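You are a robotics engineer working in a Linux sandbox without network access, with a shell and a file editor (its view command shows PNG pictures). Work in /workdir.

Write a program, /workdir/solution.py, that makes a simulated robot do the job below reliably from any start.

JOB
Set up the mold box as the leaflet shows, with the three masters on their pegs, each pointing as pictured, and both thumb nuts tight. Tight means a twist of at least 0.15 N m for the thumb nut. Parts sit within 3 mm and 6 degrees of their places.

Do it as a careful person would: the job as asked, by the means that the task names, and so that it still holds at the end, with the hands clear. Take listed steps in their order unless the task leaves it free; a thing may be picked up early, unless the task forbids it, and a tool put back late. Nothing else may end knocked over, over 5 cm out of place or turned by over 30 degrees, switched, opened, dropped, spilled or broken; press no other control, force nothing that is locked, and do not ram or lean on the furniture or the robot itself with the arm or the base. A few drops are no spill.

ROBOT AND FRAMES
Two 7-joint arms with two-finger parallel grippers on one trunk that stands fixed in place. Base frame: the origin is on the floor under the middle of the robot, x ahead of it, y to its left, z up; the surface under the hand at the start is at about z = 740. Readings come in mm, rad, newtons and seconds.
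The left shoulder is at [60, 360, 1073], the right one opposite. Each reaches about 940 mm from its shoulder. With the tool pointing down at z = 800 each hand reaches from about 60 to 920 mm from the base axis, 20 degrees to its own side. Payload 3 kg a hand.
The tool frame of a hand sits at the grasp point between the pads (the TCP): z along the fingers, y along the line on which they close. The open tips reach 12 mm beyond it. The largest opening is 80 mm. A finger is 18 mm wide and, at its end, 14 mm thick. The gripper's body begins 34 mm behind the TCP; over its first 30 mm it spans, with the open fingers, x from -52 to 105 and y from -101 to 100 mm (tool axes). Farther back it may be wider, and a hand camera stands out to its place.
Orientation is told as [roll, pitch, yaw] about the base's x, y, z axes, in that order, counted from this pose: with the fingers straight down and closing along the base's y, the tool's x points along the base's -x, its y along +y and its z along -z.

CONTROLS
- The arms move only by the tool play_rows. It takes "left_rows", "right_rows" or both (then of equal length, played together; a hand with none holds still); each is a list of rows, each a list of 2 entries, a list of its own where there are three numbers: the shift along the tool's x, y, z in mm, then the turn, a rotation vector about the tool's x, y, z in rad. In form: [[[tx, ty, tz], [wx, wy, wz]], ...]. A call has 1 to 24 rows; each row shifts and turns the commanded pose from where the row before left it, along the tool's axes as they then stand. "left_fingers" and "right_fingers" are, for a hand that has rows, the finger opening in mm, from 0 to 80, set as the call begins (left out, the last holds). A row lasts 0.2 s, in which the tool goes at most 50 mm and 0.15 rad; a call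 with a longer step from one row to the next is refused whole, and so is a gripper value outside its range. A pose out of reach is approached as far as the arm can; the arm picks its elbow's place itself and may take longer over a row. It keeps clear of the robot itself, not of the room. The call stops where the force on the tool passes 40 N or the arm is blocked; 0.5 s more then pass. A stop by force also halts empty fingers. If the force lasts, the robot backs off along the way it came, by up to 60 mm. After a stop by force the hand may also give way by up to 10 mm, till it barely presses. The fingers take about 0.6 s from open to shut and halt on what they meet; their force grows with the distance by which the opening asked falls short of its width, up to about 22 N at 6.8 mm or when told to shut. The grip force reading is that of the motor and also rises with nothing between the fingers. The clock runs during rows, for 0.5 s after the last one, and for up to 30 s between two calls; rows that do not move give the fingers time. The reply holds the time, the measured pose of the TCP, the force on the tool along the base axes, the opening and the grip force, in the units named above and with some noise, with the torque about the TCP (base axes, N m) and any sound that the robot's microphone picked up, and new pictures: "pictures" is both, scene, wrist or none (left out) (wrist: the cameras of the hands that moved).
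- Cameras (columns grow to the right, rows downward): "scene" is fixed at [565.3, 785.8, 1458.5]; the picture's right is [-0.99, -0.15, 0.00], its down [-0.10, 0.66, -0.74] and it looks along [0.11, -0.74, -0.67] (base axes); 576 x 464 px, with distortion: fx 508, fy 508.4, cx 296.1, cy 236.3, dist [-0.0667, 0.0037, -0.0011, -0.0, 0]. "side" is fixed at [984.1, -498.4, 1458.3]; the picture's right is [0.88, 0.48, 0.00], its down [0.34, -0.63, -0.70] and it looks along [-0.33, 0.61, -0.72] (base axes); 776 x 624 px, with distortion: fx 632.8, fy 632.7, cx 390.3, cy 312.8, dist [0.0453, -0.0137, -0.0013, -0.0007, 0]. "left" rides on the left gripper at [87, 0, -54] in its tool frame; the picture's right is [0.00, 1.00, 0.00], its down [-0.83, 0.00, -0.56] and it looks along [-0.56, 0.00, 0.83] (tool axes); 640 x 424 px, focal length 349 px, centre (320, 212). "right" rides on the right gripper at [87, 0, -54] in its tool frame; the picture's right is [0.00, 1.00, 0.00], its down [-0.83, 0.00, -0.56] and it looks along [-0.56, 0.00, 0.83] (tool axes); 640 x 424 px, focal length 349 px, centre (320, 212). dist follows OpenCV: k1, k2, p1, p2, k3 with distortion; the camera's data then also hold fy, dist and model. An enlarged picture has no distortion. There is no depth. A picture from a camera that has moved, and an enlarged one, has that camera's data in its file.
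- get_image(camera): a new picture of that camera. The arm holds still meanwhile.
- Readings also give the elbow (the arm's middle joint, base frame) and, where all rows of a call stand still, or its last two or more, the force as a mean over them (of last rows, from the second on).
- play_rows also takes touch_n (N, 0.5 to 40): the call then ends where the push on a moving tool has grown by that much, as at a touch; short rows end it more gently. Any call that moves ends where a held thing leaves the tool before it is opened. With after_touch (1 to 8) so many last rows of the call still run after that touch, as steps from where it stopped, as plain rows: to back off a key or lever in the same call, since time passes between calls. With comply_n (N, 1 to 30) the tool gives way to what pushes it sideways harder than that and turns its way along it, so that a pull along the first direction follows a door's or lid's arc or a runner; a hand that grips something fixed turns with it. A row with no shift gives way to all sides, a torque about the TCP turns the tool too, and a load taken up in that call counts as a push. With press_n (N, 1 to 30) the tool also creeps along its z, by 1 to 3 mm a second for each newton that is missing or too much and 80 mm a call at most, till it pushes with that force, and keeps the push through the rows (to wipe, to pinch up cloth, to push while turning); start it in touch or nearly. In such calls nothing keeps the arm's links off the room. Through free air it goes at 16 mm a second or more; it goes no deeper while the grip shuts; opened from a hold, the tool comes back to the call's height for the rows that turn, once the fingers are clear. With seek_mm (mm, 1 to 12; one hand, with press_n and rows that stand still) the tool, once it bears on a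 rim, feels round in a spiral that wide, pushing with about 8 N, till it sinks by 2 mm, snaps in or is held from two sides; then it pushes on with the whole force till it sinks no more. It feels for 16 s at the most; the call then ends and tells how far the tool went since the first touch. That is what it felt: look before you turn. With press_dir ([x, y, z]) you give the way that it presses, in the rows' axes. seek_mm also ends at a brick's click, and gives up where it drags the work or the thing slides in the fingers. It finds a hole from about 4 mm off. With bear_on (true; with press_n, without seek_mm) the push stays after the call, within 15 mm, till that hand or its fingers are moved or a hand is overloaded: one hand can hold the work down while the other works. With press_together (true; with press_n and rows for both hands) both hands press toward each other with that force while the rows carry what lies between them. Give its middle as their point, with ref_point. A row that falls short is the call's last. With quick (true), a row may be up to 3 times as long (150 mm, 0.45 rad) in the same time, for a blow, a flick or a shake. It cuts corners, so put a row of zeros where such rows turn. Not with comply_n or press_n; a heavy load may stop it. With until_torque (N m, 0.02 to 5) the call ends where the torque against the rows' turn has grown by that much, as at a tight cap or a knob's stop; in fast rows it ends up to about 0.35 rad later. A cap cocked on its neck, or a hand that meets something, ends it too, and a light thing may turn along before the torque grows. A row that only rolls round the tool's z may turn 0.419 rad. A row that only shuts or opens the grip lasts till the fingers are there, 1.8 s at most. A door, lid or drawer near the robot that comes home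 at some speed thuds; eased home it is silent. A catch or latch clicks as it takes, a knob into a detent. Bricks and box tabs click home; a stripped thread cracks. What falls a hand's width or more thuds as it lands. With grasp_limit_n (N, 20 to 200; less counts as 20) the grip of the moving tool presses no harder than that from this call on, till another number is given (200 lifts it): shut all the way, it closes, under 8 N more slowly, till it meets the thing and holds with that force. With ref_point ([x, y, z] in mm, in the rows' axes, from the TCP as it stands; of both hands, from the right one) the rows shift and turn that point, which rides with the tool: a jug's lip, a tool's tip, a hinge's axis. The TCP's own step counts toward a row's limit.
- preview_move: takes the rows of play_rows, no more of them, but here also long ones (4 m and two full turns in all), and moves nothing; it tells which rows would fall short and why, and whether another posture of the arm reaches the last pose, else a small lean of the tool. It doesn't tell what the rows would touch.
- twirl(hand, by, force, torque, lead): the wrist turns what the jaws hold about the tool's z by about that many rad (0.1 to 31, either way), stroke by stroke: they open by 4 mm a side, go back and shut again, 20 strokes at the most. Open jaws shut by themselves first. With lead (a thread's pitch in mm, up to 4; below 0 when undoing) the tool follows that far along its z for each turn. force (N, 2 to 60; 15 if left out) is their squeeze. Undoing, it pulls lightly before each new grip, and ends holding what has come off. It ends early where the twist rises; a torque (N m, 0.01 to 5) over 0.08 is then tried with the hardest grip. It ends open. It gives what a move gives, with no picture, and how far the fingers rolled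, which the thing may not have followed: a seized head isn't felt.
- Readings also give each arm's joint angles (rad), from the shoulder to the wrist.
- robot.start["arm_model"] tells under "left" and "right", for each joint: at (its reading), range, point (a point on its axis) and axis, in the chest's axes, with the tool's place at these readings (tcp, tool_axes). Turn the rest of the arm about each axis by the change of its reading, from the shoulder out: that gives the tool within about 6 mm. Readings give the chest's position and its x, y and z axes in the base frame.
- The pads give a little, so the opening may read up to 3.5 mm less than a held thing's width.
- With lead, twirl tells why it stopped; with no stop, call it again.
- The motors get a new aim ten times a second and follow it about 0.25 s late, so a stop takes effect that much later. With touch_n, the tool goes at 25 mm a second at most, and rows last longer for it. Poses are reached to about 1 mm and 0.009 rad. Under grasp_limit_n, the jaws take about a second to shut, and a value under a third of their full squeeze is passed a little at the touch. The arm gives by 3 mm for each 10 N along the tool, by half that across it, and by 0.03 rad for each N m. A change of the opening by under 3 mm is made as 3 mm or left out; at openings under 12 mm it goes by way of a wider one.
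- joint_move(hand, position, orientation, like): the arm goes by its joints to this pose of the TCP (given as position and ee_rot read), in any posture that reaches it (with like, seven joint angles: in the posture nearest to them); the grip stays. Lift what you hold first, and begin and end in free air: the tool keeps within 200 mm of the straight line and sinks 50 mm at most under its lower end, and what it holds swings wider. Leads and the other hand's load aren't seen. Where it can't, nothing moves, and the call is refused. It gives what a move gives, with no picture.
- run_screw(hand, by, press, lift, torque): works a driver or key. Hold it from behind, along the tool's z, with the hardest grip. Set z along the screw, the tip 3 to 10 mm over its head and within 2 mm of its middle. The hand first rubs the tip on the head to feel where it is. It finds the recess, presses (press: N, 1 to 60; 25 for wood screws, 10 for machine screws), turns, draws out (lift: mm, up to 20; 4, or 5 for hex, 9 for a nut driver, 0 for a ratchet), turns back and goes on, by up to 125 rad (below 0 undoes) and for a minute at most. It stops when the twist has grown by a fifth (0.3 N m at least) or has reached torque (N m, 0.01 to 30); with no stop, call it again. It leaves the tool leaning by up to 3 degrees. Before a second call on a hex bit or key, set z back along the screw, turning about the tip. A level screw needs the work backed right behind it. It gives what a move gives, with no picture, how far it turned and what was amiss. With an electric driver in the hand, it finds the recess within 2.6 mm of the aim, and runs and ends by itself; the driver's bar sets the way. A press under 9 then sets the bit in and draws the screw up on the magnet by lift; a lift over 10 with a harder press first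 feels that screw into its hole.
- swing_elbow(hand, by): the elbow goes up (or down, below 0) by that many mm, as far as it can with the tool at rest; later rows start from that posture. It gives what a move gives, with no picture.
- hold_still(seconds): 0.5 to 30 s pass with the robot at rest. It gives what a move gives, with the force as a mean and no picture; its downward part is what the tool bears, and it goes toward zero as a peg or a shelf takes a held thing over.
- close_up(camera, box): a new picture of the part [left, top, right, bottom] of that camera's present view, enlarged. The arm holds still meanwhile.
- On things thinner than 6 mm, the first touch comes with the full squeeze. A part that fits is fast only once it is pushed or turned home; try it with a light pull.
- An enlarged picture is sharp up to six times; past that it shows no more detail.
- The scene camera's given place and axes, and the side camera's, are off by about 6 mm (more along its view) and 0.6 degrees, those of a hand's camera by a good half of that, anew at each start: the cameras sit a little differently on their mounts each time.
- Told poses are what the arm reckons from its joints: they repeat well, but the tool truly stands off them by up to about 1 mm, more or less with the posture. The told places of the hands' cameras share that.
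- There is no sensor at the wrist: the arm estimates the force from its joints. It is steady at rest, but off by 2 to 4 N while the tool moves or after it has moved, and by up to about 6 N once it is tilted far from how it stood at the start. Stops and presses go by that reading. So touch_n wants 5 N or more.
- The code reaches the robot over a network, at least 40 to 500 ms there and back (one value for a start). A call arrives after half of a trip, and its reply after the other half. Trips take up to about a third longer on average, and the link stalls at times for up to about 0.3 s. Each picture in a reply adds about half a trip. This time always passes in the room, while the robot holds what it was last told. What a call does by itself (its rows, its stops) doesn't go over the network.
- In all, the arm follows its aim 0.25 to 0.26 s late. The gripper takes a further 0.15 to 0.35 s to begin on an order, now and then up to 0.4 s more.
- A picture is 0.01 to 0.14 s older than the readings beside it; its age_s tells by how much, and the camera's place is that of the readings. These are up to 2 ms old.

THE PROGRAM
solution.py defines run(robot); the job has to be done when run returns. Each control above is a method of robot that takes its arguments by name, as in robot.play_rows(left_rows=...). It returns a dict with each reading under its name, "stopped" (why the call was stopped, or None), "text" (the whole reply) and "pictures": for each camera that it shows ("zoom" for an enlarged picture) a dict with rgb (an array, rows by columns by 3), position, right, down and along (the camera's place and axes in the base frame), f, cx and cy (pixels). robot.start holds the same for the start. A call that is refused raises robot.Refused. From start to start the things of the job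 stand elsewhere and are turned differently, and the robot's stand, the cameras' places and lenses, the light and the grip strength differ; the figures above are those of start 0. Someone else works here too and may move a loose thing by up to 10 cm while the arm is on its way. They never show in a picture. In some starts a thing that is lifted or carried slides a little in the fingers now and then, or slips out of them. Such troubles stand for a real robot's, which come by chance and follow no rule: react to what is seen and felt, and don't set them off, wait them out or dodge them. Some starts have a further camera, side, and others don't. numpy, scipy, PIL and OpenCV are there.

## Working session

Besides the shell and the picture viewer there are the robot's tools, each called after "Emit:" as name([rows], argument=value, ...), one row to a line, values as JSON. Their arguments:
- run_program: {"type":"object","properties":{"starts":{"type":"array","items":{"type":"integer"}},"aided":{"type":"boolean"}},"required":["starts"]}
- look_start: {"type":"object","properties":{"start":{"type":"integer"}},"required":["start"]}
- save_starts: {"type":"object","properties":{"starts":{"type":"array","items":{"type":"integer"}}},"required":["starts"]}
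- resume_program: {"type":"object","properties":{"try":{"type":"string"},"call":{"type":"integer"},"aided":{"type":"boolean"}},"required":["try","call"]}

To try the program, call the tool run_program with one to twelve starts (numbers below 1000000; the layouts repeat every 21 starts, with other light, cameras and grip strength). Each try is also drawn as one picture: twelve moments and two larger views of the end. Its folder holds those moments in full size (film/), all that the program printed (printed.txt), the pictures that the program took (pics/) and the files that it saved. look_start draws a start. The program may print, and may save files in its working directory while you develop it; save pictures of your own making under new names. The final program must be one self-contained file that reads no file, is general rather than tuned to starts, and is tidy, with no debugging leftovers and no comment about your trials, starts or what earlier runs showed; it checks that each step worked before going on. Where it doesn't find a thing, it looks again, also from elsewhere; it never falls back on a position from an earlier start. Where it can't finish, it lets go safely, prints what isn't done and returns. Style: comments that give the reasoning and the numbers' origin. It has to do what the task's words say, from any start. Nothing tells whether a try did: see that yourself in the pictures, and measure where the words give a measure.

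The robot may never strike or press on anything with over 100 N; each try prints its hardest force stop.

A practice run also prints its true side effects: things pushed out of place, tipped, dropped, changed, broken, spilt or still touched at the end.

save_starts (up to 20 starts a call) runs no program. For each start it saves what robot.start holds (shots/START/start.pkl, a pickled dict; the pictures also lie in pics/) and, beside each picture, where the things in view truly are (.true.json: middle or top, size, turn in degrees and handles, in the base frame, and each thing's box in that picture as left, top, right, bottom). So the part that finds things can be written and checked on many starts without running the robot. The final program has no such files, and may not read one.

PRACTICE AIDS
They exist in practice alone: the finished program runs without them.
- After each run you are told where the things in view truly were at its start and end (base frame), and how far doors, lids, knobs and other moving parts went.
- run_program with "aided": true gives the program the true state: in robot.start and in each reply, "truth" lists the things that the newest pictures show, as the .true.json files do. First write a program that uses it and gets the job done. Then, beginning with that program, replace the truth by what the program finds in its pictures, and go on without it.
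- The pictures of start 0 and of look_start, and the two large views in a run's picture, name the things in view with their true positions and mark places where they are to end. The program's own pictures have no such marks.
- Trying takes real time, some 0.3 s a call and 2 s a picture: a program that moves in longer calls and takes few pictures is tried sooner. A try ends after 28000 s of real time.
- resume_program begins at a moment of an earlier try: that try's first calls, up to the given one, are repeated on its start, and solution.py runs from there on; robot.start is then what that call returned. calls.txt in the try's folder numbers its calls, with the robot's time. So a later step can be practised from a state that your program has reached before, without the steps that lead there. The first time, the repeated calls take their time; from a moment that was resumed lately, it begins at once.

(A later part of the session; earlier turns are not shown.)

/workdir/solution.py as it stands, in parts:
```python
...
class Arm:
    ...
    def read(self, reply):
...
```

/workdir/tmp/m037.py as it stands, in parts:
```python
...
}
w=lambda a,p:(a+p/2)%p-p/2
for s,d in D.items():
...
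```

```bash
cd /workdir && sed -n 1760,2180p solution.py
```

```text
            ends = [raised(end, max(0, level - end[2, 3])) for end in ends]
        poses, last = [], arm.aim
        for end, step in zip(ends + [goal], (20, 20 if arm.load else 45, 20)):
            if apart(last, end) > (0, 1e-3):
                poses += arm.path(last, end, step) + [end]  # the pause keeps the corner sharp
                last = end
        return poses

    def use(self, arm):
        """Takes the other hand out of this one's way."""
        self.park(self.other(arm))

    def park(self, arm):
        """Takes the hand up and aside, where it has the room to get back its posture of rest."""
        position = [380, 400 * arm.side, 1070]
        home = pose(position, DOWN)
        if apart(arm.at, home)[0] < 20:
            return
        arm.raise_elbow()
        stop = arm.play(self.route(arm, home))
        if stop:  # a move by the joints may sink 50 mm
            arm.move(raised(arm.aim, max(0, 980 - arm.aim[2, 3])))
        if (stop or arm.drift > 0.3) and arm.unwind(position):
            stop = None
        self.check(arm, stop)

    def look_at(self, arm, point, yaw, distance, fingers=None):
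        """A picture with the point in its middle."""
        self.use(arm)
        tool = viewpoint(arm, self.relief(), point, yaw, distance, load=load_points(arm))
        if tool is None:
            raise Trouble(f"the {arm.name} arm has no view of {np.round(point)}")
        self.travel(arm, tool, fingers)
        return arm.picture()

    def overview(self, arm, shift=0):
        """Four pictures from 340 mm up, which cover this arm's half of the table."""
        self.use(arm)
        views = []
        for x, y, lean in ((520, 330, 0.15), (680, 330, 0), (680, 100, 0), (520, 100, 0.15)):
            self.travel(arm, pose((x - shift, arm.side * (y + 2 * shift), 1080), tool_axes(0, lean)))
            views.append(arm.picture())
        return views

    def survey(self):
        """Finds the base, calibrates the cameras on it, and finds all the rest."""
        views = []
        for arm in self.arms:
            own = self.overview(arm)
            arm.table = commonest_colour(own)
            for view in own:
                view.table = arm.table
            views += own
        base = find_base(views)
        close = [self.look_at(arm, base[:3, 3], bearing(arm, base[:3, 3]) + off, 250)
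                 for arm in self.arms[::-1] for off in (-0.9, 0.9)]
        base = calibrate(self.arms, views + close, base)
        self.scene = Scene(views, base)
        self.scene.update(views, FAMILIES[:4])

    def read_leaflet(self):
        """The masters' seats, from a close view of the leaflet's drawing."""
        drawing = self.scene.leaflet @ DRAWING
        point, facing = drawing[:3, 3], math.atan2(-drawing[1, 2], -drawing[0, 2])
        near = self.nearest_arm(point)
        for arm, off, distance in ((near, 0, 260), (self.other(near), 0, 300), (near, 0.4, 200), (near, -0.4, 200)):
            try:
                self.look_at(arm, point, facing + off, distance)
                return read_drawing(arm.close_up(point, 60), self.scene.leaflet)
            except Trouble as trouble:
                print(f"Looking again: {trouble}")
        self.survey()
        raise Trouble("the leaflet can't be read")

    def track_base(self, arm, view):
        """Refits the base in this view. Its height is left a little free, as the arm's
        own reckoning is off by up to a millimetre in a way that changes with its posture."""
        scene, box = self.scene, self.scene.box()
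        others = [(part.kind, part.place) for part in scene.loose]
        others += [(arm.load.kind, view.tool @ arm.load.place)] if arm.load else []

        def refit(start):
            flat = pose((*start[:2, 3], BASE_TOP), about_z(heading(start)))
            return fit(box, start, [view], stiffness((4, 4, 1), (0.2, 0.2, 2)), (5, 2, 1, 0.6), others, flat)

        result = refit(scene.base)
        if result.support < 0.87:
            wider = max((refit(scene.base @ way) for way in ROUND_ABOUT), key=lambda result: result.support)
            result = wider if wider.support > result.support + 0.05 else result
        if result.support < 0.68 or result.count < 40:
            scene.base_lost = True
            raise Trouble("the base is not where it was")
        scene.base = result.place

    def find_base_again(self, arm):
        """Finds a base that has been moved; it is taken to have turned by less than a quarter."""
        scene, old = self.scene, self.scene.base
        views = [self.look_at(arm, old[:3, 3], bearing(arm, old[:3, 3]) + off, 380) for off in (-0.9, 0, 0.9)]
        within = (np.linalg.norm(GRID - old[:2, 3], axis=2) < 260) & (GRID[..., 0] > scene.table_edge)
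        new = find_base(views, scene.box(), within)
        scene.base = min((new, new @ HALF_TURN), key=lambda place: apart(place, old)[1])
        try:
            for view in views:
                self.track_base(arm, view)
        except Trouble:
            scene.base = old
            raise
        scene.base_lost = False

    def track_load(self, arm, view, fresh=False):
        """Refits the held part in this view.

        One camera hardly tells nearer from higher. But a part just gripped is still at its
        old height, and later it can only slide down and swing between the pads.
        """
        load, others = arm.load, self.scene.things()
        # A frame at the TCP with y along the closing line and z as nearly down as can be.
        plumb = pose(axes=turn((0, math.atan2(-view.tool[2, 0], -view.tool[2, 2]), 0)))

        def refit(start, mm, degrees, reaches):
            prior = carried_over(stiffness(mm, degrees), inverse(plumb) @ start)
            return fit(load.kind, view.tool @ start, [view], prior, reaches, others)

        if fresh:
            result = refit(load.place, (1.2, 0.7, 0.4), (2, 2, 5), (2.5, 1.2, 0.7))
        else:
            result = refit(load.place, (0.2, 0.3, 1), (0.7, 1.5, 0.7), (2, 1, 0.7))
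        if result.score < max(0.9, load.score - 0.1) or result.support < 0.75:
            if fresh:
                slips = [pose((x, 0, 0), about_z(a * DEG)) for x in (0, -4, 4) for a in (0, -14, 14)]
            else:
                slips = [pose((0, 0, z), turn((0, a * DEG, 0))) for z in (0, 3, 7, 11) for a in range(-40, 41, 8)]
            # After a grip askew it may stay cocked between the fingertips, or snap into line.
            slips += [pose((0, 0, 9), turn((a * DEG, 0, 0))) @ pose((0, 0, -9)) for a in (-15, -8, 8, 15)]
            wider = max((refit(plumb @ slip @ inverse(plumb) @ load.place, (1.5, 0.7, 2), (3, 5, 5), (4, 2, 1, 0.7))
                         for slip in slips), key=lambda result: result.score)
            result = wider if wider.score > result.score + 0.12 else result
        if fresh and load.kind is NUT:  # seen from this near, it is plain which way up it is
            turned = overturned(NUT, inverse(view.tool) @ result.place)
            result = max([result] + [refit(pose((0, 0, z)) @ turned, 1.5, 2, (2.5, 1.2, 0.7)) for z in (0, -3, 3)],
                         key=lambda result: nut_merit(result, [view]))
        place = inverse(view.tool) @ result.place
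        if result.support < 0.4:
            raise Trouble(f"the {load.kind.name} isn't in the fingers as it should be")
        load.place, load.score = place, result.score

    def locate(self, part, views):
        """Refits a loose part in close views."""
        kind = part.kind
        result = identify([kind], part.middle, views, self.scene.things(part), part.place)[1]
        if result.support < 0.65 or not self.scene.plausible(kind, result.place, views, part):
            self.scene.forget(part)
            raise Trouble(f"the {kind.name} is not where it was")
        # The star's socket is taken to be where it was before.
        part.place = min((result.place @ t for t in kind.looks[:max(1, len(kind.looks) // 2)]),
                         key=lambda place: apart(place, part.place)[1])
        part.score = result.score

    def search(self, kind):
        """Looks for a missing part: round where it was last seen, then over the whole table."""
        scene, family = self.scene, next(kinds for kinds in FAMILIES if kind in kinds)
        point = scene.last_seen.pop(kind, None)
        if point is not None:
            arm = self.nearest_arm(point)
            views = [self.look_at(arm, point, bearing(arm, point) + off, 330, 80) for off in (-0.9, 0, 0.9)]
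            scene.update(views, [family])
        # A part in plain view scores 1.1 or more.
        for shift, least in ((0, 1), (40, 0)):
            if scene.missing(kind, least) > 0:
                scene.update([view for arm in self.arms for view in self.overview(arm, shift)], [family])


# ---------------------------------------------------------------------------
# Taking, passing and setting down parts
# ---------------------------------------------------------------------------

REGRIP = 8.0  # the cost of a grip that has to be changed before the part can be seated


class Handler(Looker):
    """Gets a part into a hand in a grip with which that hand can seat it."""

    socket_known = False

    def seat_costs(self, arm, relief, kind, seat):
        """What it costs this arm to seat the part from each of the kind's grips."""
        targets = [self.scene.base @ seat @ way for way in kind.alike]
        return seating_cost(arm, relief, kind, kind.grips, kind.widths, targets)[0]

    def options(self, parts, seat, to_come=()):
        """The grasps that these parts allow, with what it will cost to seat them from there; the best first."""
        kind, found = parts[0].kind, []
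        reliefs = [self.relief(part, to_come=to_come) for part in parts]
        # Of the grips that need changing, one from the part's top sets it down upright,
        # and one from its underside is the easiest to pass on.
        upward = kind.grips[:, 2, 2]
        changed = REGRIP + (kind not in WALLS) * (2 - 2 * np.abs(upward) + 1.5 * (upward > 0))
        later = [np.minimum(changed, self.seat_costs(arm, reliefs[0], kind, seat)) for arm in self.arms]
        for skews in (askew(kind)[:1], askew(kind)[1:]):
            if min((grasp.cost for grasp in found), default=np.inf) > 4:
                found += [grasp for part, relief in zip(parts, reliefs) for arm, costs in zip(self.arms, later)
                          for grasp in grasps(arm, relief, part, kind.holds, skews, costs)]
        if not found:
            found = [grasp for part, relief in zip(parts, reliefs) for arm in self.arms
                     for grasp in grasps(arm, relief, part, rough_holds(part))]
        return sorted(found, key=lambda grasp: grasp.cost)[:60]

    def choose(self, parts, seat, current=None):
        """The best grasp of one of the parts, or a good one that is near the current."""
        found = self.options(parts, seat)
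        if not found:
            self.scene.forget(parts[0])
            raise Trouble(f"the {parts[0].kind.name} can't be gripped where it lies")
        if current is None:
            return found[0]
        return min(found, key=lambda g: g.cost + 2 * (g.arm is not current.arm) + apart(g.tool, current.tool)[1])

    def take(self, parts, seat):
        """Looks at one of the parts from two sides, grips and lifts it. Returns the arm."""
        grasp, views = self.choose(parts, seat), []
        for _ in range(4):
            arm, part = grasp.arm, grasp.part
            if not views or views[-1].hand != arm.name:
                aside = 0.9 if arm.posture(grasp.tool)[1] < np.mean(arm.twist_range) else -0.9
                views = [self.look_at(arm, part.middle, yaw_of(grasp.tool) + aside, 200, 80)]
            self.travel(arm, raised(grasp.tool, 65))
            views.append(arm.picture())
            self.locate(part, views[-3:])
            planned, grasp = grasp, self.choose([part], seat, grasp)
            if grasp.arm is arm and np.all(np.less(apart(grasp.tool, planned.tool), (20, 0.4))):
                self.grip(grasp)
                return arm
        raise Trouble(f"no steady plan to grip the {parts[0].kind.name}")

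    def grip(self, grasp):
        arm, part, kind = grasp.arm, grasp.part, grasp.part.kind
        # The fingers come in along their own plane, as nearly from above as that is.
        closing = grasp.tool[:3, 1]
        near = shifted(grasp.tool, 18 * unit((0, 0, 1) - closing[2] * closing))
        self.check(arm, arm.move(raised(near, 45), fingers=grasp.opening) or arm.move(near, step=15))
        arm.creep(grasp.tool, touch_n=9)
        self.scene.forget(part)
        try:
            if apart(arm.at, grasp.tool)[0] > 3.5:
                arm.shunned.append(grasp.tool)
                raise Trouble(f"the fingers met something on their way to the {kind.name}")
            self.shut(arm, kind, grasp.tool @ inverse(grasp.grip), grasp.width)
            # Gently, till the part is free: a wall stands 9 mm deep in its slot.
            self.check(arm, arm.move(raised(arm.aim, 16 if upright_wall(part) else 8), step=4, touch_n=20))
        except Trouble:
            self.let_go(arm, grasp.opening)
            raise
        self.check(arm, arm.move(raised(arm.aim, 46 if upright_wall(part) else 17), step=12))

    def shut(self, arm, kind, place, width):
        """Closes the fingers on the part at this pose, and checks its width and its look."""
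        arm.set_fingers(0)
        # The pads give: the opening reads up to 3.5 mm less than the width.
        if arm.opening < 2 or not -5 < arm.opening - width < 4:
            raise Trouble(f"the fingers missed the {kind.name}")
        # They draw the part to the middle, but leave it where it is along them.
        place = inverse(arm.at) @ place
        x, y, z = apply(place, kind.points).T
        y = y[(np.abs(x) < 10) & (z > -7) & (z < 14)]
        place[1, 3] -= (y.min() + y.max()) / 2 if len(y) else 0
        arm.load = Part(kind, place, 0)
        self.track_load(arm, arm.picture(), fresh=True)

    def let_go(self, arm, opening):
        """Opens the fingers and draws the hand up out of the way."""
        arm.load = None
        arm.set_fingers(opening)
        self.check(arm, arm.move(raised(arm.aim, 15), step=5) or arm.move(raised(arm.aim, 45), step=20))

    def find_socket(self, arm):
        """Shows the star's underside to the other hand's camera: only one of its five
        points lies square to the socket."""
        other, load = self.other(arm), arm.load
        point = np.array([560, 30 * arm.side, 940])
        camera = pose(axes=tool_axes(arm.side * math.pi / 2, -60 * DEG)) @ CAMERA_NOMINAL
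        looker = shifted(camera, point - 260 * camera[:3, 2] - camera[:3, 3]) @ inverse(CAMERA_NOMINAL)
        for slope in (25, 10):
            facing = np.array([0, -arm.side * math.cos(slope * DEG), -math.sin(slope * DEG)])
            tools = np.array([pose(point, swing((0, 0, -1), facing) @ about_z(spin)) @ inverse(load.place)
                              for spin in np.arange(0, 360, 15) * DEG])
            self.travel(arm, tools[np.argmin(reach_cost(arm, tools) + 5 * tools[:, 2, 2])])
            self.travel(other, looker)
            view, fingers = other.close_up(point, 35), fingers_of(arm)
            result = fit(STAR, arm.at @ load.place, [view], stiffness(3, 3), (5, 2.5, 1.2, 0.7), fingers)
            scores = [marking_strength(STAR, result.place @ t, [view], fingers) or 0 for t in STAR.looks[:5]]
            self.park(other)
            if result.support > 0.5 and sorted(scores)[-2] < 0.85 * max(scores) - 0.02:
                load.place, self.socket_known = load.place @ STAR.looks[np.argmax(scores)], True
                return
        raise Trouble("the star's socket can't be made out")

    def free_spots(self, relief, radius):
        """Bare places on the table, well back from its edge; those handy for both arms come first."""
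        spots = at_height(np.mgrid[self.scene.table_edge + 70:800:20, -450:500:20].reshape(2, -1).T, TABLE_Z)
        spots = spots[relief.under(spots, round(radius) + 28) == TABLE_Z]
        distances = np.linalg.norm(spots - (self.scene.base[:3, 3] + (620, -50, TABLE_Z)) / 2, axis=1)
        order = np.argsort(distances)[:60]
        return spots[order], distances[order] / 100

    def put_aside(self, arm, seat, to_come=()):
        """Sets the part down on a free spot, turned so that it can be gripped for its seat.
        Returns whether this grip allows that."""
        kind, grip, relief = arm.load.kind, inverse(arm.load.place), self.relief(to_come=to_come)
        spots, costs = self.free_spots(relief, kind.radius)
        if not len(spots):
            return False
        yaws, foot = np.arange(0, 360, 20) * DEG, kind.corners[:, 2].min()
        places = np.array([pose(spot - (0, 0, foot), about_z(yaw)) for spot in spots for yaw in yaws])
        again = np.full(len(places), 2 * REGRIP)
        for second in self.arms:
            later = kind.costs + self.seat_costs(second, relief, kind, seat)
            for k in np.argsort(later)[:12]:
                again = np.minimum(again, later[k] + reach_cost(second, places @ kind.grips[k]))
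        costs, options = np.repeat(costs, len(yaws)) + again, []
        # A part tipped by up to 30 degrees falls flat when it is let go; a wall stands if it is upright.
        for tip in (0,) if kind in WALLS else (0, -15, 15, -30, 30):
            tipped = pose(axes=turn(tip * DEG * grip[:3, 1]))
            tipped[2, 3] = foot - apply(tipped, kind.corners)[:, 2].min()
            tools = places @ tipped @ grip
            now, openings = pose_cost(arm, relief, raised(tools, 1.5), np.full(len(tools), arm.opening), (14,))
            k = np.argmin(costs + now)
            options.append((costs[k] + now[k] + abs(tip) / 8, tools[k], openings[k], places[k]))
        cost, tool, opening, place = min(options, key=lambda option: option[0])
        if np.isfinite(cost):
            self.set_down(arm, tool, opening, 15)
            self.scene.loose.append(Part(kind, place))
        return np.isfinite(cost)

    def set_down(self, arm, tool, opening, doubt):
        """Lowers the hand by touch from `doubt` mm over this pose, and lets go."""
        self.travel(arm, raised(tool, doubt))
        stop = arm.creep(raised(tool, -3), touch_n=6)
        self.check(arm, stop if apart(arm.at, tool)[0] > doubt + 3 else None)
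        self.let_go(arm, opening)

    def put_back(self, arm):
        """Lays down a part however it is held, to be looked for afresh."""
        kind = arm.load.kind
        spots = self.free_spots(self.relief(), kind.radius)[0]
        tools = np.array([pose(spot + (0, 0, 15), tool_axes(bearing(arm, spot))) for spot in spots])
        costs = pose_cost(arm, self.relief(), tools, np.full(len(tools), arm.opening), (20,))[0]
        if not np.isfinite(costs).any():
            raise Trouble(f"there is no room to lay the {kind.name} down")
        tool = tools[np.argmax(np.isfinite(costs))]
        self.set_down(arm, tool, arm.opening + 20, 20 + 2 * kind.radius)
        self.scene.last_seen[kind] = tool[:3, 3]

    def hand_over(self, giver, seat):
        """Passes the part to the other hand, which turns it over or stands it up.
        Returns that arm, or None if this grip leaves it no room."""
        taker, kind, relief = self.other(giver), giver.load.kind, self.relief()
        grip = inverse(giver.load.place)
        # The taker seats it, or else holds it from its top so that it can be set down.
        costs = np.minimum(self.seat_costs(taker, relief, kind, seat),
                           np.where(kind.grips[:, 2, 2] < -0.7, REGRIP, np.inf)) + kind.costs
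        options = []
        for cost, k in shared_grips(kind, grip, giver.opening + 1, costs, 12):
            extra, place = meeting(giver, taker, relief, kind, (grip, kind.grips[k]))
            options.append((cost + extra, k, place))
        cost, k, place = min(options, key=lambda option: option[0], default=(np.inf, None, None))
        if not np.isfinite(cost):
            return None
        self.travel(giver, place @ grip)
        self.track_load(giver, giver.picture())
        place = giver.at @ giver.load.place
        try:
            self.travel(taker, place @ kind.grips[k] @ pose((0, 0, -130)), kind.widths[k] + 14)
            self.check(taker, taker.move(place @ kind.grips[k] @ pose((0, 0, -40)), step=15))
            # The two arms' reckonings differ by a millimetre or two.
            view = taker.picture()
            result = fit(kind, place, [view], stiffness(1.5, 1), (3, 1.5, 0.8), fingers_of(giver))
            place = result.place if result.support > 0.6 else place
            self.check(taker, taker.creep(place @ kind.grips[k], touch_n=10))
            taker.set_fingers(0)
            if taker.opening < 2 or not -5 < taker.opening - kind.widths[k] < 4:
                raise Trouble(f"the {taker.name} hand missed the {kind.name}")
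        except Trouble:
            self.withdraw(taker, kind.widths[k] + 14)
            raise
        self.withdraw(giver, giver.opening + 13)
        self.shut(taker, kind, place, kind.widths[k])
        return taker

    def withdraw(self, arm, opening):
        """Opens the fingers, backs straight out and leaves the middle to the other hand."""
        arm.load = None
        arm.set_fingers(opening)
        arm.move(arm.aim @ pose((0, 0, -30)), step=6)
        arm.move(arm.aim @ pose((0, 0, -100)), step=20)
        self.park(arm)


# ---------------------------------------------------------------------------
# The job
# ---------------------------------------------------------------------------

# How far above its seat a part first meets what guides it.
ENTRY = {SHORT_WALL: GROOVE_DEPTH, LONG_WALL: WALL_HEIGHT, BAR: STUD_HEIGHT - WALL_TOP,
         NUT: STUD_HEIGHT - BAR_TOP, **{kind: PEG_HEIGHT for kind in MASTERS}}
QUARTER_TURN = pose(axes=about_z(math.pi / 2))
# After the masters, the leaflet has these in pairs: each seat and its opposite.
PAIRS = ((SHORT_WALL, pose((SHORT_WALL_X, 0, -GROOVE_DEPTH)) @ QUARTER_TURN),
         (LONG_WALL, pose((0, LONG_WALL_Y, -GROOVE_DEPTH))),
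         (BAR, pose((STUD_X, 0, WALL_TOP)) @ QUARTER_TURN),
         (NUT, pose((STUD_X, 0, BAR_TOP))))
THREAD_LENGTH = 6.7  # a nut stands this far above its seat when its thread first takes
NUT_GRIP = 18.0  # the TCP over the bar while it turns a nut; the fingertips then clear the bar by 6 mm


class Job(Handler):
    def __init__(self, robot):
        super().__init__(robot)
        self.done = []  # the steps that have been finished, as (kind, seat)

    def reach_to_spare(self, bases):
        """For poses of the base, the least stretch (mm) left over at any seat, for an upright
```

```bash
cd /workdir && sed -n 2180,2584p solution.py
```

```text
        """For poses of the base, the least stretch (mm) left over at any seat, for an upright
        hand. Walls come from the rack, which the left arm serves; either arm does the rest."""
        spare = []
        for kind, seat in PAIRS:
            for target in (seat, HALF_TURN @ seat):
                offsets, height = ((-20, 20), 46) if kind in WALLS else ((0,), 14)
                tools = [bases @ target @ pose((x, 0, height), DOWN) for x in offsets]
                spare.append(np.max([arm.posture(tool)[0] for tool in tools
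                                     for arm in self.arms[:1 if kind in WALLS else 2]], 0))
        return np.min(spare, 0)

    def plan_drag(self):
        """The shortest pull on a stud that brings all seats within reach, or that comes nearest to it."""
        scene, options = self.scene, []
        fixed = Relief(scene.things()[1:4])
        rim = at_height(along_outline(BASE.prisms[0].outline, 8)[0], 0)
        for stud in (-STUD_X, STUD_X):
            # The stud's top has to stay clear of the palm, 33 mm behind the TCP.
            point = apply(scene.base, (stud, 0, STUD_HEIGHT - 24))
            for arm in self.arms:
                tools = np.array([pose(point, tool_axes(bearing(arm, point) + yaw * DEG, lean * DEG))
                                  for yaw in (0, -20, 20) for lean in range(0, -37, -6)])
                costs = reach_cost(arm, tools) + 10 * (1 + tools[:, 2, 2]) + np.repeat([0, 0.3, 0.3], 7)
                costs[Relief(scene.things()[1:]).headroom(tools, 30, 6) < 8] = np.inf
                for angle in np.arange(90, 271, 10) * DEG if np.isfinite(costs.min()) else ():
                    way = about_z(angle)[:, 0]
                    bases = dragged(scene.base, stud, way, 160)
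                    rims = rim @ bases[:, :3, :3].transpose(0, 2, 1) + bases[:, None, :3, 3]
                    free = np.cumprod((fixed.under(rims, 3).max(1) == TABLE_Z)
                                      & (rims[..., 0].min(1) > scene.table_edge + 30))
                    moved, turned = np.transpose([apart(base, scene.base) for base in bases])
                    score = (5 * np.maximum(0, 26 - self.reach_to_spare(bases)) + moved + 80 * turned
                             + 3 * costs.min() + np.where(free, 0, np.inf))
                    k = np.argmin(score)
                    options.append((score[k], arm, tools[np.argmin(costs)], 4 * (k + 1) * way, bases[:k + 1]))
        best = min(options, key=lambda option: option[0], default=[np.inf])
        if not np.isfinite(best[0]):
            raise Trouble("the base can't be drawn within reach")
        return best[1:]

    def draw_base_near(self):
        """A nut can only be turned by an upright hand, so a base that stands too far off is
        pulled closer by a stud, once the parts in its way have been moved."""
        scene = self.scene
        arm, tool, pull, bases = self.plan_drag()
        swept = [(BASE, base) for base in bases[::-4]]
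        for part in list(scene.loose):
            if Relief(swept).under(apply(part.place, part.kind.points), 10).max() > TABLE_Z and not upright_wall(part):
                holder = self.take([part], np.eye(4))
                if not self.put_aside(holder, np.eye(4), swept):
                    raise Trouble(f"the {part.kind.name} can't be put out of the base's way")
        self.use(arm)
        self.travel(arm, raised(tool, 55), 30)
        before = scene.base
        self.track_base(arm, arm.picture())
        self.check(arm, arm.move(scene.base @ inverse(before) @ tool, touch_n=10))
        arm.set_fingers(0)
        start = arm.at
        if 2 < arm.opening < 8:
            # It slides at about 5 N; 20 N would mean that it has met something.
            arm.move(shifted(arm.aim, pull), touch_n=20)
        self.let_go(arm, 30)
        scene.base = bases[min(len(bases) - 1, int(np.linalg.norm((arm.at - start)[:2, 3]) / 4))]
        self.find_base_again(arm)

    def fetch_early(self, number):
        """Moves to a handy spot each part of this pair that would be much harder to
        grip, or couldn't be gripped at all, behind the box as it will stand by then."""
        scene, (kind, seat), ways = self.scene, PAIRS[number], (np.eye(4), HALF_TURN)
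        box = [(other, scene.base @ way @ place) for other, place in PAIRS[:number] for way in ways]
        if scene.missing(kind):
            self.search(kind)
        for part in [part for part in scene.loose if part.kind is kind]:
            now, later = (min((grasp.cost for way in ways for grasp in self.options([part], way @ seat, to_come)),
                              default=np.inf) for to_come in ((), box))
            if later >= max(now + 2, REGRIP):
                holder = self.take([part], seat)
                if not self.put_aside(holder, seat, box):
                    self.put_back(holder)

    def plan_stroke(self, part, arms, grips):
        relief = self.relief(part)
        return min((stroke for arm in arms for stroke in strokes(arm, relief, part, grips)),
                   key=lambda stroke: stroke.cost, default=None)

    def rake(self, part):
        """Draws a part that no grip reaches out into the open, with a clamp bar held by its end."""
        scene = self.scene
        stroke = self.plan_stroke(part, self.arms, BAR.grips[(BAR.grips[:, 0, 3] < -20) & (BAR.grips[:, 2, 2] < -0.6)])
        if not stroke:
            raise Trouble(f"the {part.kind.name} lies beyond reach")
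        # If no other bar is loose, one that has no nut on it yet is borrowed from the box.
        spare = [k for k, (kind, seat) in enumerate(scene.seated)
                 if kind is BAR and not scene.has_seated(NUT, raised(seat, BAR_TOP - WALL_TOP))]
        if spare and not scene.missing(BAR) and scene.lying(BAR) in ([], [part]):
            scene.loose.append(Part(BAR, scene.base @ scene.seated.pop(spare[-1])[1]))
        self.fit_part(BAR, inverse(scene.base) @ stroke.bar, lambda arm, _: self.sweep(arm, part))

    def sweep(self, arm, part):
        """Makes a stroke and lays the bar down. Returns False, with it still held, if this grip doesn't serve."""
        stroke = self.plan_stroke(part, [arm], inverse(arm.load.place)[None])
        if not stroke:
            return False
        bar = stroke.tool @ arm.load.place
        self.travel(arm, raised(stroke.tool, 20))
        self.track_load(arm, arm.picture())
        # The bar swings in the pads at about 3 N on its end, so it may be set 1.5 mm too low.
        arm.creep(raised(bar @ inverse(arm.load.place), -1.5), step=4, touch_n=8)
        start = arm.at
        arm.move(shifted(arm.aim, stroke.shift), step=10, touch_n=12)
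        part.place = shifted(part.place, (arm.at - start)[:3, 3])
        self.check(arm, arm.move(raised(arm.aim, 30), step=10))
        self.track_load(arm, arm.picture())
        if not self.put_aside(arm, dict(PAIRS)[BAR]):
            self.put_back(arm)
        self.scene.forget(part)
        return True

    def steps(self, drawn):
        """The leaflet's order. The star comes first of the masters, as its grip may need the
        most room; of a pair, the farther comes first."""
        steps = [(kind, drawn[kind]) for kind in (STAR, HEART, DROP)]
        for kind, seat in PAIRS:
            steps += sorted([(kind, seat), (kind, HALF_TURN @ seat)],
                            key=lambda step: -(self.scene.base @ step[1])[0, 3])
        return steps

    def plan_seating(self, arm, seat, turns=None):
        """The seat, turned in one of the ways that leave the part alike, in which this grip can
        set it down, and the opening to let go; or None."""
        kind = arm.load.kind
        seats = [seat @ way for way in turns or kind.alike]
        costs, which, openings = seating_cost(arm, self.relief(), kind, inverse(arm.load.place)[None],
                                              np.array([arm.opening + 0.7]), [self.scene.base @ s for s in seats])
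        return (seats[which[0]], openings[0]) if np.isfinite(costs[0]) else None

    def line_up(self, arm, seat):
        """Brings the held part over its seat by sight. Returns the plan for seating it, or None."""
        load, entry = arm.load, ENTRY[arm.load.kind]

        def tool(height):
            return raised(self.scene.base @ plan[0] @ inverse(load.place), entry + height)

        plan = self.plan_seating(arm, seat)
        if not plan:
            return None
        self.travel(arm, tool(22))
        for height in (10, 3):
            view = arm.picture()
            self.track_load(arm, view)
            self.track_base(arm, view)
            plan = self.plan_seating(arm, plan[0], [np.eye(4)])
            if not plan:
                return None
            self.check(arm, arm.creep(tool(height)))
        if apart(arm.at, tool(3))[0] > 0.6:
            self.check(arm, arm.creep(tool(3)))
        return plan

    def insert(self, arm, seat):
        """Puts the held part in its seat. Returns False, with the part still held, if this grip doesn't serve."""
        load, kind, scene = arm.load, arm.load.kind, self.scene
        for _ in range(3):
            plan = self.line_up(arm, seat)
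            if not plan:
                return False
            seat, opening = plan
            tool = scene.base @ seat @ inverse(load.place)
            if kind in WALLS:
                self.lead_in(arm, scene.base @ seat)
            if self.lower(arm, tool[2, 3] + THREAD_LENGTH * (kind is NUT)):
                break
            self.check(arm, arm.move(raised(arm.aim, tool[2, 3] + ENTRY[kind] + 22 - arm.aim[2, 3]), step=6))
        else:
            raise Trouble(f"the {kind.name} doesn't go in")
        if kind is NUT:
            # Half a turn starts the thread, so that the nut stays on when it is let go.
            arm.roll(min(math.pi, arm.twist - arm.twist_range[0] - 0.3), 0.2, until_torque=0.3)
        scene.seated.append((kind, seat))
        self.let_go(arm, opening)
        if kind is not NUT:
            self.confirm(arm)
        return True

    def lead_in(self, arm, target):
        """Starts a wall in its groove, where it has only 0.35 mm of play each way.

        An end that meets the rim makes the wall swing in the fingers, and jam. So the corner that
        the camera sees goes in first and slides to the groove's end; the rest follows like a scissor blade.
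        """
        load, lag = arm.load, inverse(arm.at) @ arm.aim
        way = math.copysign(1, load.place[0, 0])
        end = way * load.kind.corners[:, 0].max()
        # The corner's shift along the groove, its depth, and how much higher the far corner is.
        tools = [target @ pose((end + way * shift, 0, GROOVE_DEPTH - depth), turn((0, rise / end / 2, 0)))
                 @ pose((-end, 0, 0)) @ inverse(load.place) @ lag
                 for shift, depth, rise in ((0, -5, 0), (-1.5, -2, 5), (-1.5, 3.5, 5), (1, 3.5, 5), (0.3, 4.5, 0))]
        if load.kind is SHORT_WALL or self.lower(arm, tools[0][2, 3] + 3):
            arm.move(*tools[1:], step=1, touch_n=14)  # a touch here is sorted out as it is lowered further
            self.check(arm, None)

    def lower(self, arm, level):
        """Lowers the held part by touch till the TCP is at this height; returns whether it got there.

        Friction or a chamfer may end a light push, so firmer ones follow. If the part
        then still bears on a rim, the hand feels round for the hole.
        """
        sought = False
        for force in (8, 14, 14, 14, 14):
            before = arm.at[2, 3]
            # At 10 mm/s, the stop's delay of 0.25 s adds some 8 N.
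            arm.move(raised(arm.aim, level - 3 - arm.aim[2, 3]), step=2, touch_n=force)
            if force > 8 and arm.at[2, 3] > max(before - 1, level + 1.5):
                if sought:
                    break
                arm.press(12, seek_mm=3)
                sought = True
            self.check(arm, None)
            if arm.at[2, 3] < level + 1.5:
                break
        reached = arm.at[2, 3]
        # The arm gives 3 mm to 10 N, and would sink by that when it lets go.
        arm.move(raised(arm.aim, max(0, reached - arm.aim[2, 3])))
        return reached < level + 2.4

    def confirm(self, arm):
        """Checks from two sides that the last part put on sits in its seat. If it doesn't, it counts
        as loose again, but for a nut, which may be on its thread."""
        scene, first = self.scene, arm.picture()
        kind, seat = scene.seated[-1]
        self.track_base(arm, first)
        before, aside = scene.base, math.copysign(1.3, np.mean(arm.twist_range) - arm.twist)
        second = self.look_at(arm, apply(before @ seat, kind.middle), yaw_of(arm.at) + aside, 200)
        self.track_base(arm, second)
        first.camera = scene.base @ inverse(before) @ first.camera  # the base ties the two views together
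        target = scene.base @ seat
        others = [thing for thing in scene.things() if thing[0] is not kind or apart(thing[1], target)[0] > 1]
        result = max((fit(kind, raised(target, height), [first, second], stiffness(1.5, 3), (4, 2, 1, 0.7), others)
                      for height in (0, 4, 8)), key=lambda result: result.score - 0.01 * apart(result.place, target)[0])
        distance, angle = apart(result.place, target)
        # A wall with one end on the rim stands 4 mm proud; one that is in may still lean by 5 degrees.
        if result.support < 0.55 or distance > 2.3 or angle > (8 if kind in WALLS else 5) * DEG:
            if kind is not NUT:
                scene.seated.pop()
                scene.loose.append(Part(kind, result.place))
            raise Trouble(f"the {kind.name} is not in its seat")

    def tighten(self, seat):
        """Runs the nut down its thread, stroke by stroke, till the hand can turn it no further."""
        scene = self.scene
        tools = [pose(apply(scene.base @ seat, (0, 0, NUT_GRIP)), tool_axes(yaw * DEG)) for yaw in range(0, 360, 20)]
        arm, tool = min(((arm, tool) for arm in self.arms for tool in tools),
                        key=lambda way: reach_cost(*way) + np.dot(apart(way[0].at, way[1]), (1 / 300, 1 / 3)))
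        self.use(arm)
        self.travel(arm, raised(tool, 55), 38)
        self.track_base(arm, arm.picture())
        point = apply(scene.base @ seat, (0, 0, NUT_GRIP))
        self.check(arm, arm.move(pose(point, tool[:3, :3]), step=5, touch_n=12))
        run, (low, high) = 0.0, arm.twist_range
        for _ in range(14):
            self.check(arm, arm.roll(arm.twist - high + 0.45, 0.4)
                       or arm.creep(pose(point, tool_axes(yaw_of(arm.aim)))))
            arm.set_fingers(0)
            if not 20 < arm.opening < 27:
                scene.seated.pop()
                scene.last_seen[NUT] = point
                self.let_go(arm, 38)
                raise Trouble("the thumb nut has come off its stud")
            # The thread is about five turns long from here; the last of them are made slowly.
            before, near = arm.twist, run > 24
            stop = arm.roll(arm.twist - low - (2.1 if near else 0.45), 0.16 if near else 0.4, until_torque=0.22)
            run += before - arm.twist
            if (near or stop) and arm.twist > low + 1.8 and self.resists(arm):
                self.let_go(arm, 38)
                return self.confirm(arm)
            arm.set_fingers(38)
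        self.let_go(arm, 38)
        raise Trouble("the thumb nut doesn't come tight")

    def resists(self, arm):
        """Turns on in small steps, and returns whether the nut takes more than the 0.15 N m asked.

        On a tight nut the pads slip, and its corners, 45 degrees apart, force them a millimetre
        open: against their squeeze of about 20 N that takes over 0.2 N m. The twist's reading
        errs by as much as that, so it only counts from 0.6 N m.
        """
        openings, twists = [arm.opening], [0.0]
        for _ in range(12):
            arm.roll(0.13, 0.065)
            openings.append(arm.opening)
            twists.append(arm.torque[2])
            if openings[-1] > min(openings) + 0.9 or min(twists[-2:]) > 0.6:
                return True
        return False

    def fit_part(self, kind, seat, use):
        """Fetches a part of this kind and changes the grip on it till `use` succeeds with it at the seat."""
        arm = next((arm for arm in self.arms if arm.load), None)
        for _ in range(8):
            if arm is None:
                if self.scene.missing(kind):
                    self.search(kind)
                if not self.scene.lying(kind):
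                    raise Trouble(f"no {kind.name} can be found")
                arm = self.take(self.scene.lying(kind), seat)
            if kind is STAR and not self.socket_known and arm.load.place[2, 2] < -0.5:
                self.find_socket(arm)
            if (kind is not STAR or self.socket_known) and use(arm, seat):
                return
            if self.put_aside(arm, seat):
                arm = None
            else:
                taker = self.hand_over(arm, seat)
                if taker is None:
                    self.put_back(arm)
                arm = taker
        raise Trouble(f"no grip was found that seats the {kind.name}")

    def do_step(self, kind, seat):
        """One step of the leaflet, taken up from wherever an earlier attempt left it."""
        scene = self.scene
        for done in self.done:  # a borrowed bar goes back first
            if not scene.has_seated(*done):
                self.fit_part(*done, self.insert)
        if not scene.has_seated(kind, seat):
            self.fit_part(kind, seat, self.insert)
        elif kind is not NUT:
            arm = self.nearest_arm(scene.base[:3, 3])
            point = apply(scene.base @ seat, kind.middle)
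            self.look_at(arm, point, bearing(arm, point), 200)
            self.confirm(arm)
        if kind is NUT:
            self.tighten(seat)
        self.done.append((kind, seat))

    def take_stock(self, keep):
        """Lays down a held part unless it is of the kind to keep. Finds again what has been lost from
        sight, so that the hands can keep clear of it, and sees to it that it can be gripped."""
        scene, holder = self.scene, next((arm for arm in self.arms if arm.load), None)
        if scene.base_lost:
            self.find_base_again(holder or self.nearest_arm(scene.base[:3, 3]))
        if holder and holder.load.kind is keep:
            return
        if holder:
            self.put_back(holder)
        for kind in [kind for kind in scene.last_seen if scene.missing(kind)]:
            self.search(kind)
            for part in [part for part in scene.loose if part.kind is kind]:
                if not self.options([part], np.eye(4)):
                    self.rake(part)
                    self.search(kind)

    def persist(self, action, *arguments):
        """Tries again after trouble. A part still held is first laid down, but a step of
        the leaflet goes on with it every other time."""
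        for attempt in range(12):
            try:
                if self.scene:
                    if attempt % 4 == 3:  # what was found there may not have been the part
                        self.scene.last_seen.clear()
                    self.take_stock(arguments[0] if attempt % 2 and action == self.do_step else None)
                return action(*arguments)
            # The errors beside Trouble come of a picture in which a fit has nothing to go on.
            except (Trouble, ValueError, IndexError, cv2.error) as trouble:
                print(f"Trying again: {trouble}")
                self.socket_known, last = False, trouble
        raise Trouble(last)

    def work(self):
        self.persist(self.survey)
        drawn = self.persist(self.read_leaflet)
        for _ in range(3):
            if self.reach_to_spare(self.scene.base) < 14:
                self.persist(self.draw_base_near)
        for number in (2, 3):
            self.persist(self.fetch_early, number)
        for kind, seat in self.steps(drawn):
            self.persist(self.do_step, kind, seat)

    def to_do(self):
        kinds = list(MASTERS) + [kind for kind, _ in PAIRS for _ in range(2)]
        for kind, seat in self.done:
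            if self.scene.has_seated(kind, seat):
                kinds.remove(kind)
        return ", ".join(kind.name for kind in kinds)

    def finish(self):
        """Lays down what is still held and takes the hands clear."""
        for arm in self.arms:
            for action in [self.put_back] * bool(arm.load) + [self.park]:
                try:
                    action(arm)
                except Trouble as trouble:
                    print(trouble)


def run(robot):
    job = Job(robot)
    try:
        job.work()
        print("The mold box is set up and both thumb nuts are tight.")
    except Trouble as trouble:
        print(f"Not done, as {trouble}. Still to fit: {job.to_do()}.")
    finally:
        job.finish()
```

```bash
cd /workdir && python - <<'EOF'
s=open('tmp/m037.py').read()
a=s.index('D={'); b=s.index('w=lambda')
new='''D={
224:dict(B=(529,307,-91),H=(530,341,764,-92),S=(530,307,764,-91),D=(531,273,764,-91),sw=[(530,363,772,-2),(528,251,772,178)],lw=[(565,306,772,-91),(493,308,772,-91)],b=[(527,232,799,-2),(530,381,799,179)],n=[(527,232,813),(531,382,813)]),
225:dict(B=(700,64,-83),H=(697,98,764,-84),S=(701,64,764,-83),D=(707,30,764,-83),sw=[(706,8,772,-173),(694,119,772,7)],lw=[(736,68,772,-83),(664,59,772,-83)],b=[(709,-11,799,-173),(691,138,799,6)],n=[(691,138,813),(709,-11,813)]),
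226:dict(B=(588,180,-14),H=(556,188,764,-14),S=(589,181,764,-14),D=(622,175,764,-14),sw=[(643,167,772,-104),(534,193,772,-104)],lw=[(597,215,772,-14),(580,145,772,-14)],b=[(660,162,799,76),(516,197,799,77)],n=[(661,162,813),(515,197,813)]),
227:dict(B=(713,89,167),H=(747,80,764,167),S=(713,87,764,167),D=(679,94,764,167),sw=[(768,76,772,-104),(659,101,772,-103)],lw=[(722,123,772,-13),(705,53,772,-13)],b=[(787,70,799,-103),(641,106,799,-103)],n=[(640,106,813),(786,71,813)]),
228:dict(B=(717,-2,108),H=(727,-34,764,108),S=(716,-2,764,107),D=(705,30,764,107),sw=[(735,-55,772,18),(701,52,772,18)],lw=[(752,9,772,-72),(683,-13,772,-72)],b=[(740,-73,799,18),(694,70,799,18)],n=[(740,-73,813),(695,70,813)]),
229:dict(B=(617,200,-171),H=(651,205,764,-171),S=(618,199,764,-171),D=(584,192,764,-172),sw=[(673,209,772,-81),(562,191,772,-81)],lw=[(623,165,772,9),(612,235,772,-171)],b=[(544,188,799,99),(692,212,799,-81)],n=[(543,188,813),(691,211,813)]),
230:dict(B=(694,104,-108),H=(705,136,764,-108),S=(696,103,764,-108),D=(687,71,764,-108),sw=[(712,157,772,-18),(677,50,772,-18)],lw=[(728,92,772,-108),(660,115,772,-108)],b=[(671,33,799,162),(717,175,799,-17)],n=[(671,32,813),(718,175,813)]),
231:dict(B=(759,100,-97),H=(764,134,764,-97),S=(761,100,764,-97),D=(758,67,764,-97),sw=[(766,156,772,-7),(752,45,772,-7)],lw=[(795,96,772,-97),(723,104,772,-97)],b=[(749,25,799,171),(768,174,799,174)],n=[(750,26,813),(768,175,813)]),
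232:dict(B=(608,103,142),H=(634,82,764,142),S=(607,102,764,142),D=(579,121,764,141),sw=[(652,69,772,-128),(563,137,772,-128)],lw=[(629,132,772,-38),(585,75,772,142)],b=[(666,58,799,52),(549,148,799,-128)],n=[(548,149,813),(667,57,813)]),
}
'''
open('tmp/m038.py','w').write(s[:a]+new+s[b:])
EOF
python tmp/m038.py; ls -d runs/028*; cat runs/028*/printed.txt; wc -l runs/028*/solution.py; tail -50 runs/028*/solution.py; tail -3 runs/037_start213/calls.txt runs/038_start229/calls.txt runs/037_start217/calls.txt runs/038_start231/calls.txt
```

```text
224 worst place 1.0 mm, worst angle 1 deg heights {764} {772} {799} {813}
225 worst place 1.0 mm, worst angle 1 deg heights {764} {772} {799} {813}
226 worst place 1.4 mm, worst angle 1 deg heights {764} {772} {799} {813}
227 worst place 2.3 mm, worst angle 1 deg heights {764} {772} {799} {813}
228 worst place 1.5 mm, worst angle 1 deg heights {764} {772} {799} {813}
229 worst place 1.1 mm, worst angle 1 deg heights {764} {772} {799} {813}
230 worst place 1.4 mm, worst angle 1 deg heights {764} {772} {799} {813}
231 worst place 1.4 mm, worst angle 2 deg heights {764} {772} {799} {813}
232 worst place 1.6 mm, worst angle 1 deg heights {764} {772} {799} {813}
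runs/028_start170
before [('mold base', [741.0, 200.0, 779.0], 104.0), ('thumb nut', [759.0, 127.0, 813.0], 34.0), ('thumb nut', [724.0, -28.0, 755.0], -163.0)]
0.15 None ['left_wrist_torque: [0.29, 0.11, 0.15]', 'right_wrist_torque: [-0.14, 0.12, 0.1]', 'fingers rolled: 0.803']
after [('mold base', [741.0, 200.0, 779.0], 104.0), ('thumb nut', [759.0, 128.0, 813.0], 33.0), ('thumb nut', [724.0, -28.0, 755.0], -163.0)]
0.25 the twist at the wrist rose to the torque asked for ['left_wrist_torque: [0.11, 0.04, 0.13]', 'right_wrist_torque: [-0.15, 0.1, 0.12]', 'fingers rolled: 0.192', 'stopped: the twist at the wrist rose to the torque asked for']
after [('mold base', [741.0, 200.0, 779.0], 104.0), ('thumb nut', [759.0, 128.0, 813.0], 32.0), ('thumb nut', [724.0, -28.0, 755.0], -163.0)]
0.4 None ['left_wrist_torque: [0.13, 0.02, 0.03]', 'right_wrist_torque: [-0.13, 0.12, 0.12]', 'fingers rolled: 0.803']
after [('mold base', [741.0, 200.0, 779.0], 104.0), ('thumb nut', [759.0, 128.0, 813.0], 30.0), ('thumb nut', [724.0, -28.0, 755.0], -163.0)]
undo the twist at the wrist rose to the torque asked for ['left_wrist_torque: [0.03, 0.09, -0.05]', 'right_wrist_torque: [-0.12, 0.13, 0.11]', 'fingers rolled: -0.017', 'stopped: the twist at the wrist rose to the torque asked for']
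after undo [('mold base', [741.0, 200.0, 779.0], 104.0), ('thumb nut', [759.0, 128.0, 813.0], 33.0), ('thumb nut', [724.0, -28.0, 755.0], -163.0)]
12 runs/028_start170/solution.py
def run(robot):
    def show(tag):
        T = robot.get_image(camera='left').get('truth') or []
        print(tag, [(t['name'], t['centre'], t['yaw']) for t in T if 'thumb' in t['name'] or 'base' in t['name']])
    show('before')
    for torque in (0.15, 0.25, 0.4):
        r = robot.twirl(hand='left', by=0.8, force=22, torque=torque, lead=1.25)
        print(torque, r['stopped'], [l for l in r['text'].splitlines() if 'roll' in l or 'torque' in l])
        show('after')
    r = robot.twirl(hand='left', by=-0.8, force=22, torque=0.15, lead=-1.25)
    print('undo', r['stopped'], [l for l in r['text'].splitlines() if 'roll' in l or 'torque' in l])
    show('after undo')tail: option used in invalid context -- 3
```

View /workdir/runs/038_start224/film.png

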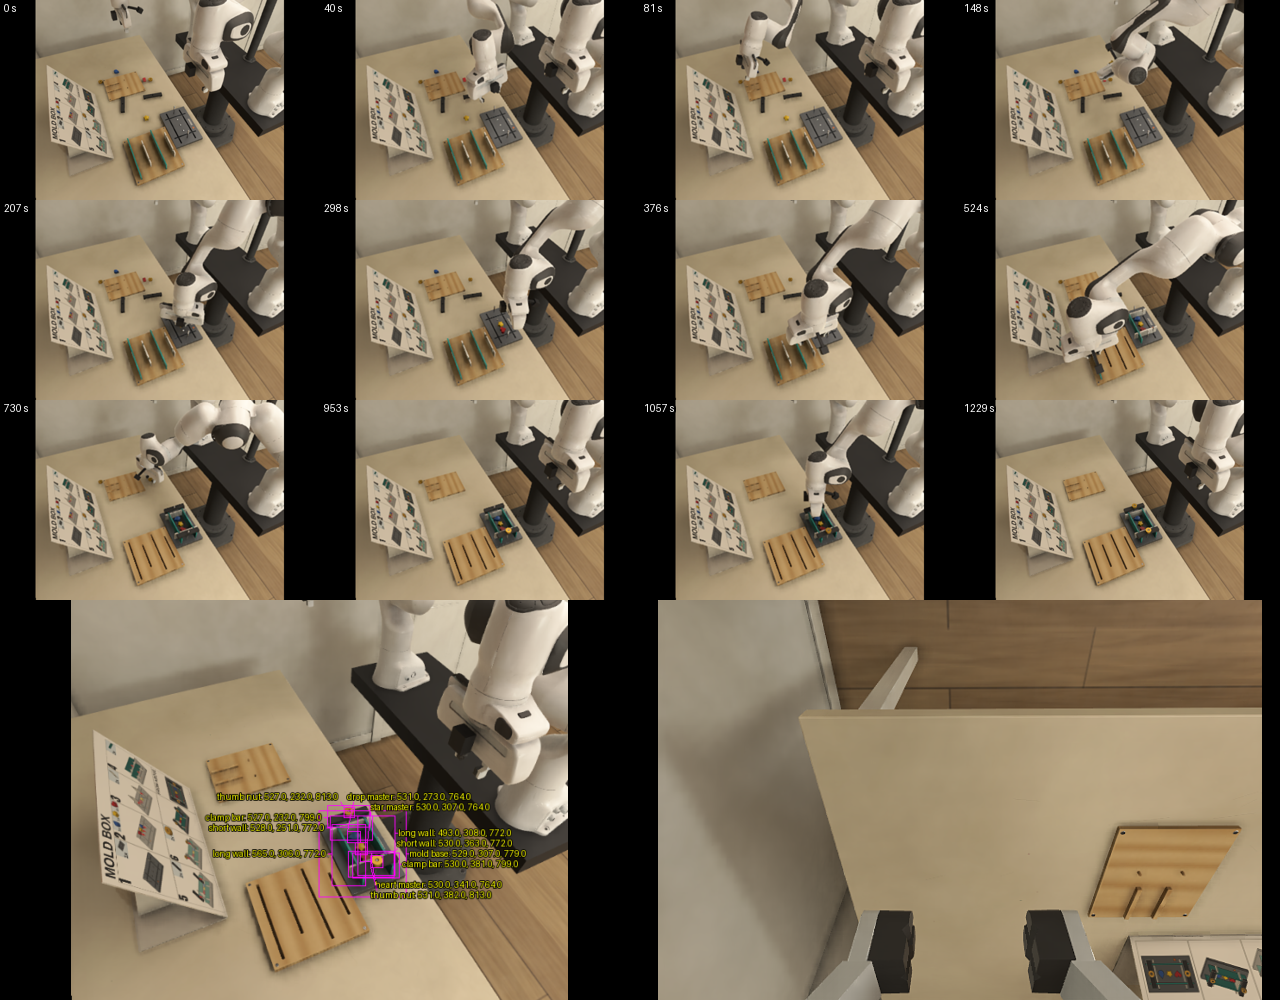

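```bash
cd /workdir && cmp solution.py tmp/final_037.py && echo "final is backed up" && for r in 037_start213 038_start229 038_start226 037_start220; do tail -n 2 runs/$r/calls.txt | cut -c1-150; done
cat > tmp/probe.py <<'EOF'
import math
import numpy as np
def run(robot):
    def nuts():
        T = robot.get_image(camera='scene').get('truth') or []
        T += robot.get_image(camera='left').get('truth') or []
        base = [t for t in T if 'base' in t['name']]
        return [t for t in T if 'thumb' in t['name']], base[0]['yaw'] if base else None
    def angle(c):
        ns, b = nuts()
        n = min(ns, key=lambda t: np.hypot(t['centre'][0]-c[0], t['centre'][1]-c[1]))
        return n['yaw'], n['centre'][2], b
    cs = []
    for t in nuts()[0]:
        if all(np.hypot(t['centre'][0]-c[0], t['centre'][1]-c[1]) > 20 for c in cs):
            cs.append(t['centre'])
    for c in cs:
        robot.joint_move(hand='left', position=[c[0], c[1], 960], orientation=[0, 0, 0])
        r = robot.play_rows(left_rows=[[[0, 0, 0], [0, 0, 0]]] * 4, left_fingers=38)
        p = r['left_position']
        d = [-(c[0]-p[0]), c[1]-p[1], p[2]-850]
        r = robot.play_rows(left_rows=[[[v/6 for v in d], [0, 0, 0]]] * 6)
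        p = r['left_position']
        d = [-(c[0]-p[0]), c[1]-p[1], p[2]-823.5]
        r = robot.play_rows(left_rows=[[[v/6 for v in d], [0, 0, 0]]] * 6, touch_n=12)
        print('nut at', c, 'tool', r['left_position'], 'yaw, z, base yaw:', angle(c))
        for torque in (0.18, 0.18, 0.25):
            r = robot.twirl(hand='left', by=0.8, force=22, torque=torque, lead=1.25)
            print('  ', torque, r['stopped'], [l for l in r['text'].splitlines() if 'rolled' in l], angle(c))
        robot.play_rows(left_rows=[[[0, 0, 0], [0, 0, 0]]] * 4, left_fingers=38)
        robot.play_rows(left_rows=[[[0, 0, -20], [0, 0, 0]]] * 7)
EOF
cp tmp/probe.py solution.py
```

```text
final is backed up
496 928.4 s get_image
497 932.1 s play_rows
470 885.9 s get_image
471 888.9 s play_rows
529 928.3 s get_image
530 931.9 s play_rows
506 860.7 s get_image
507 866.0 s play_rows
```

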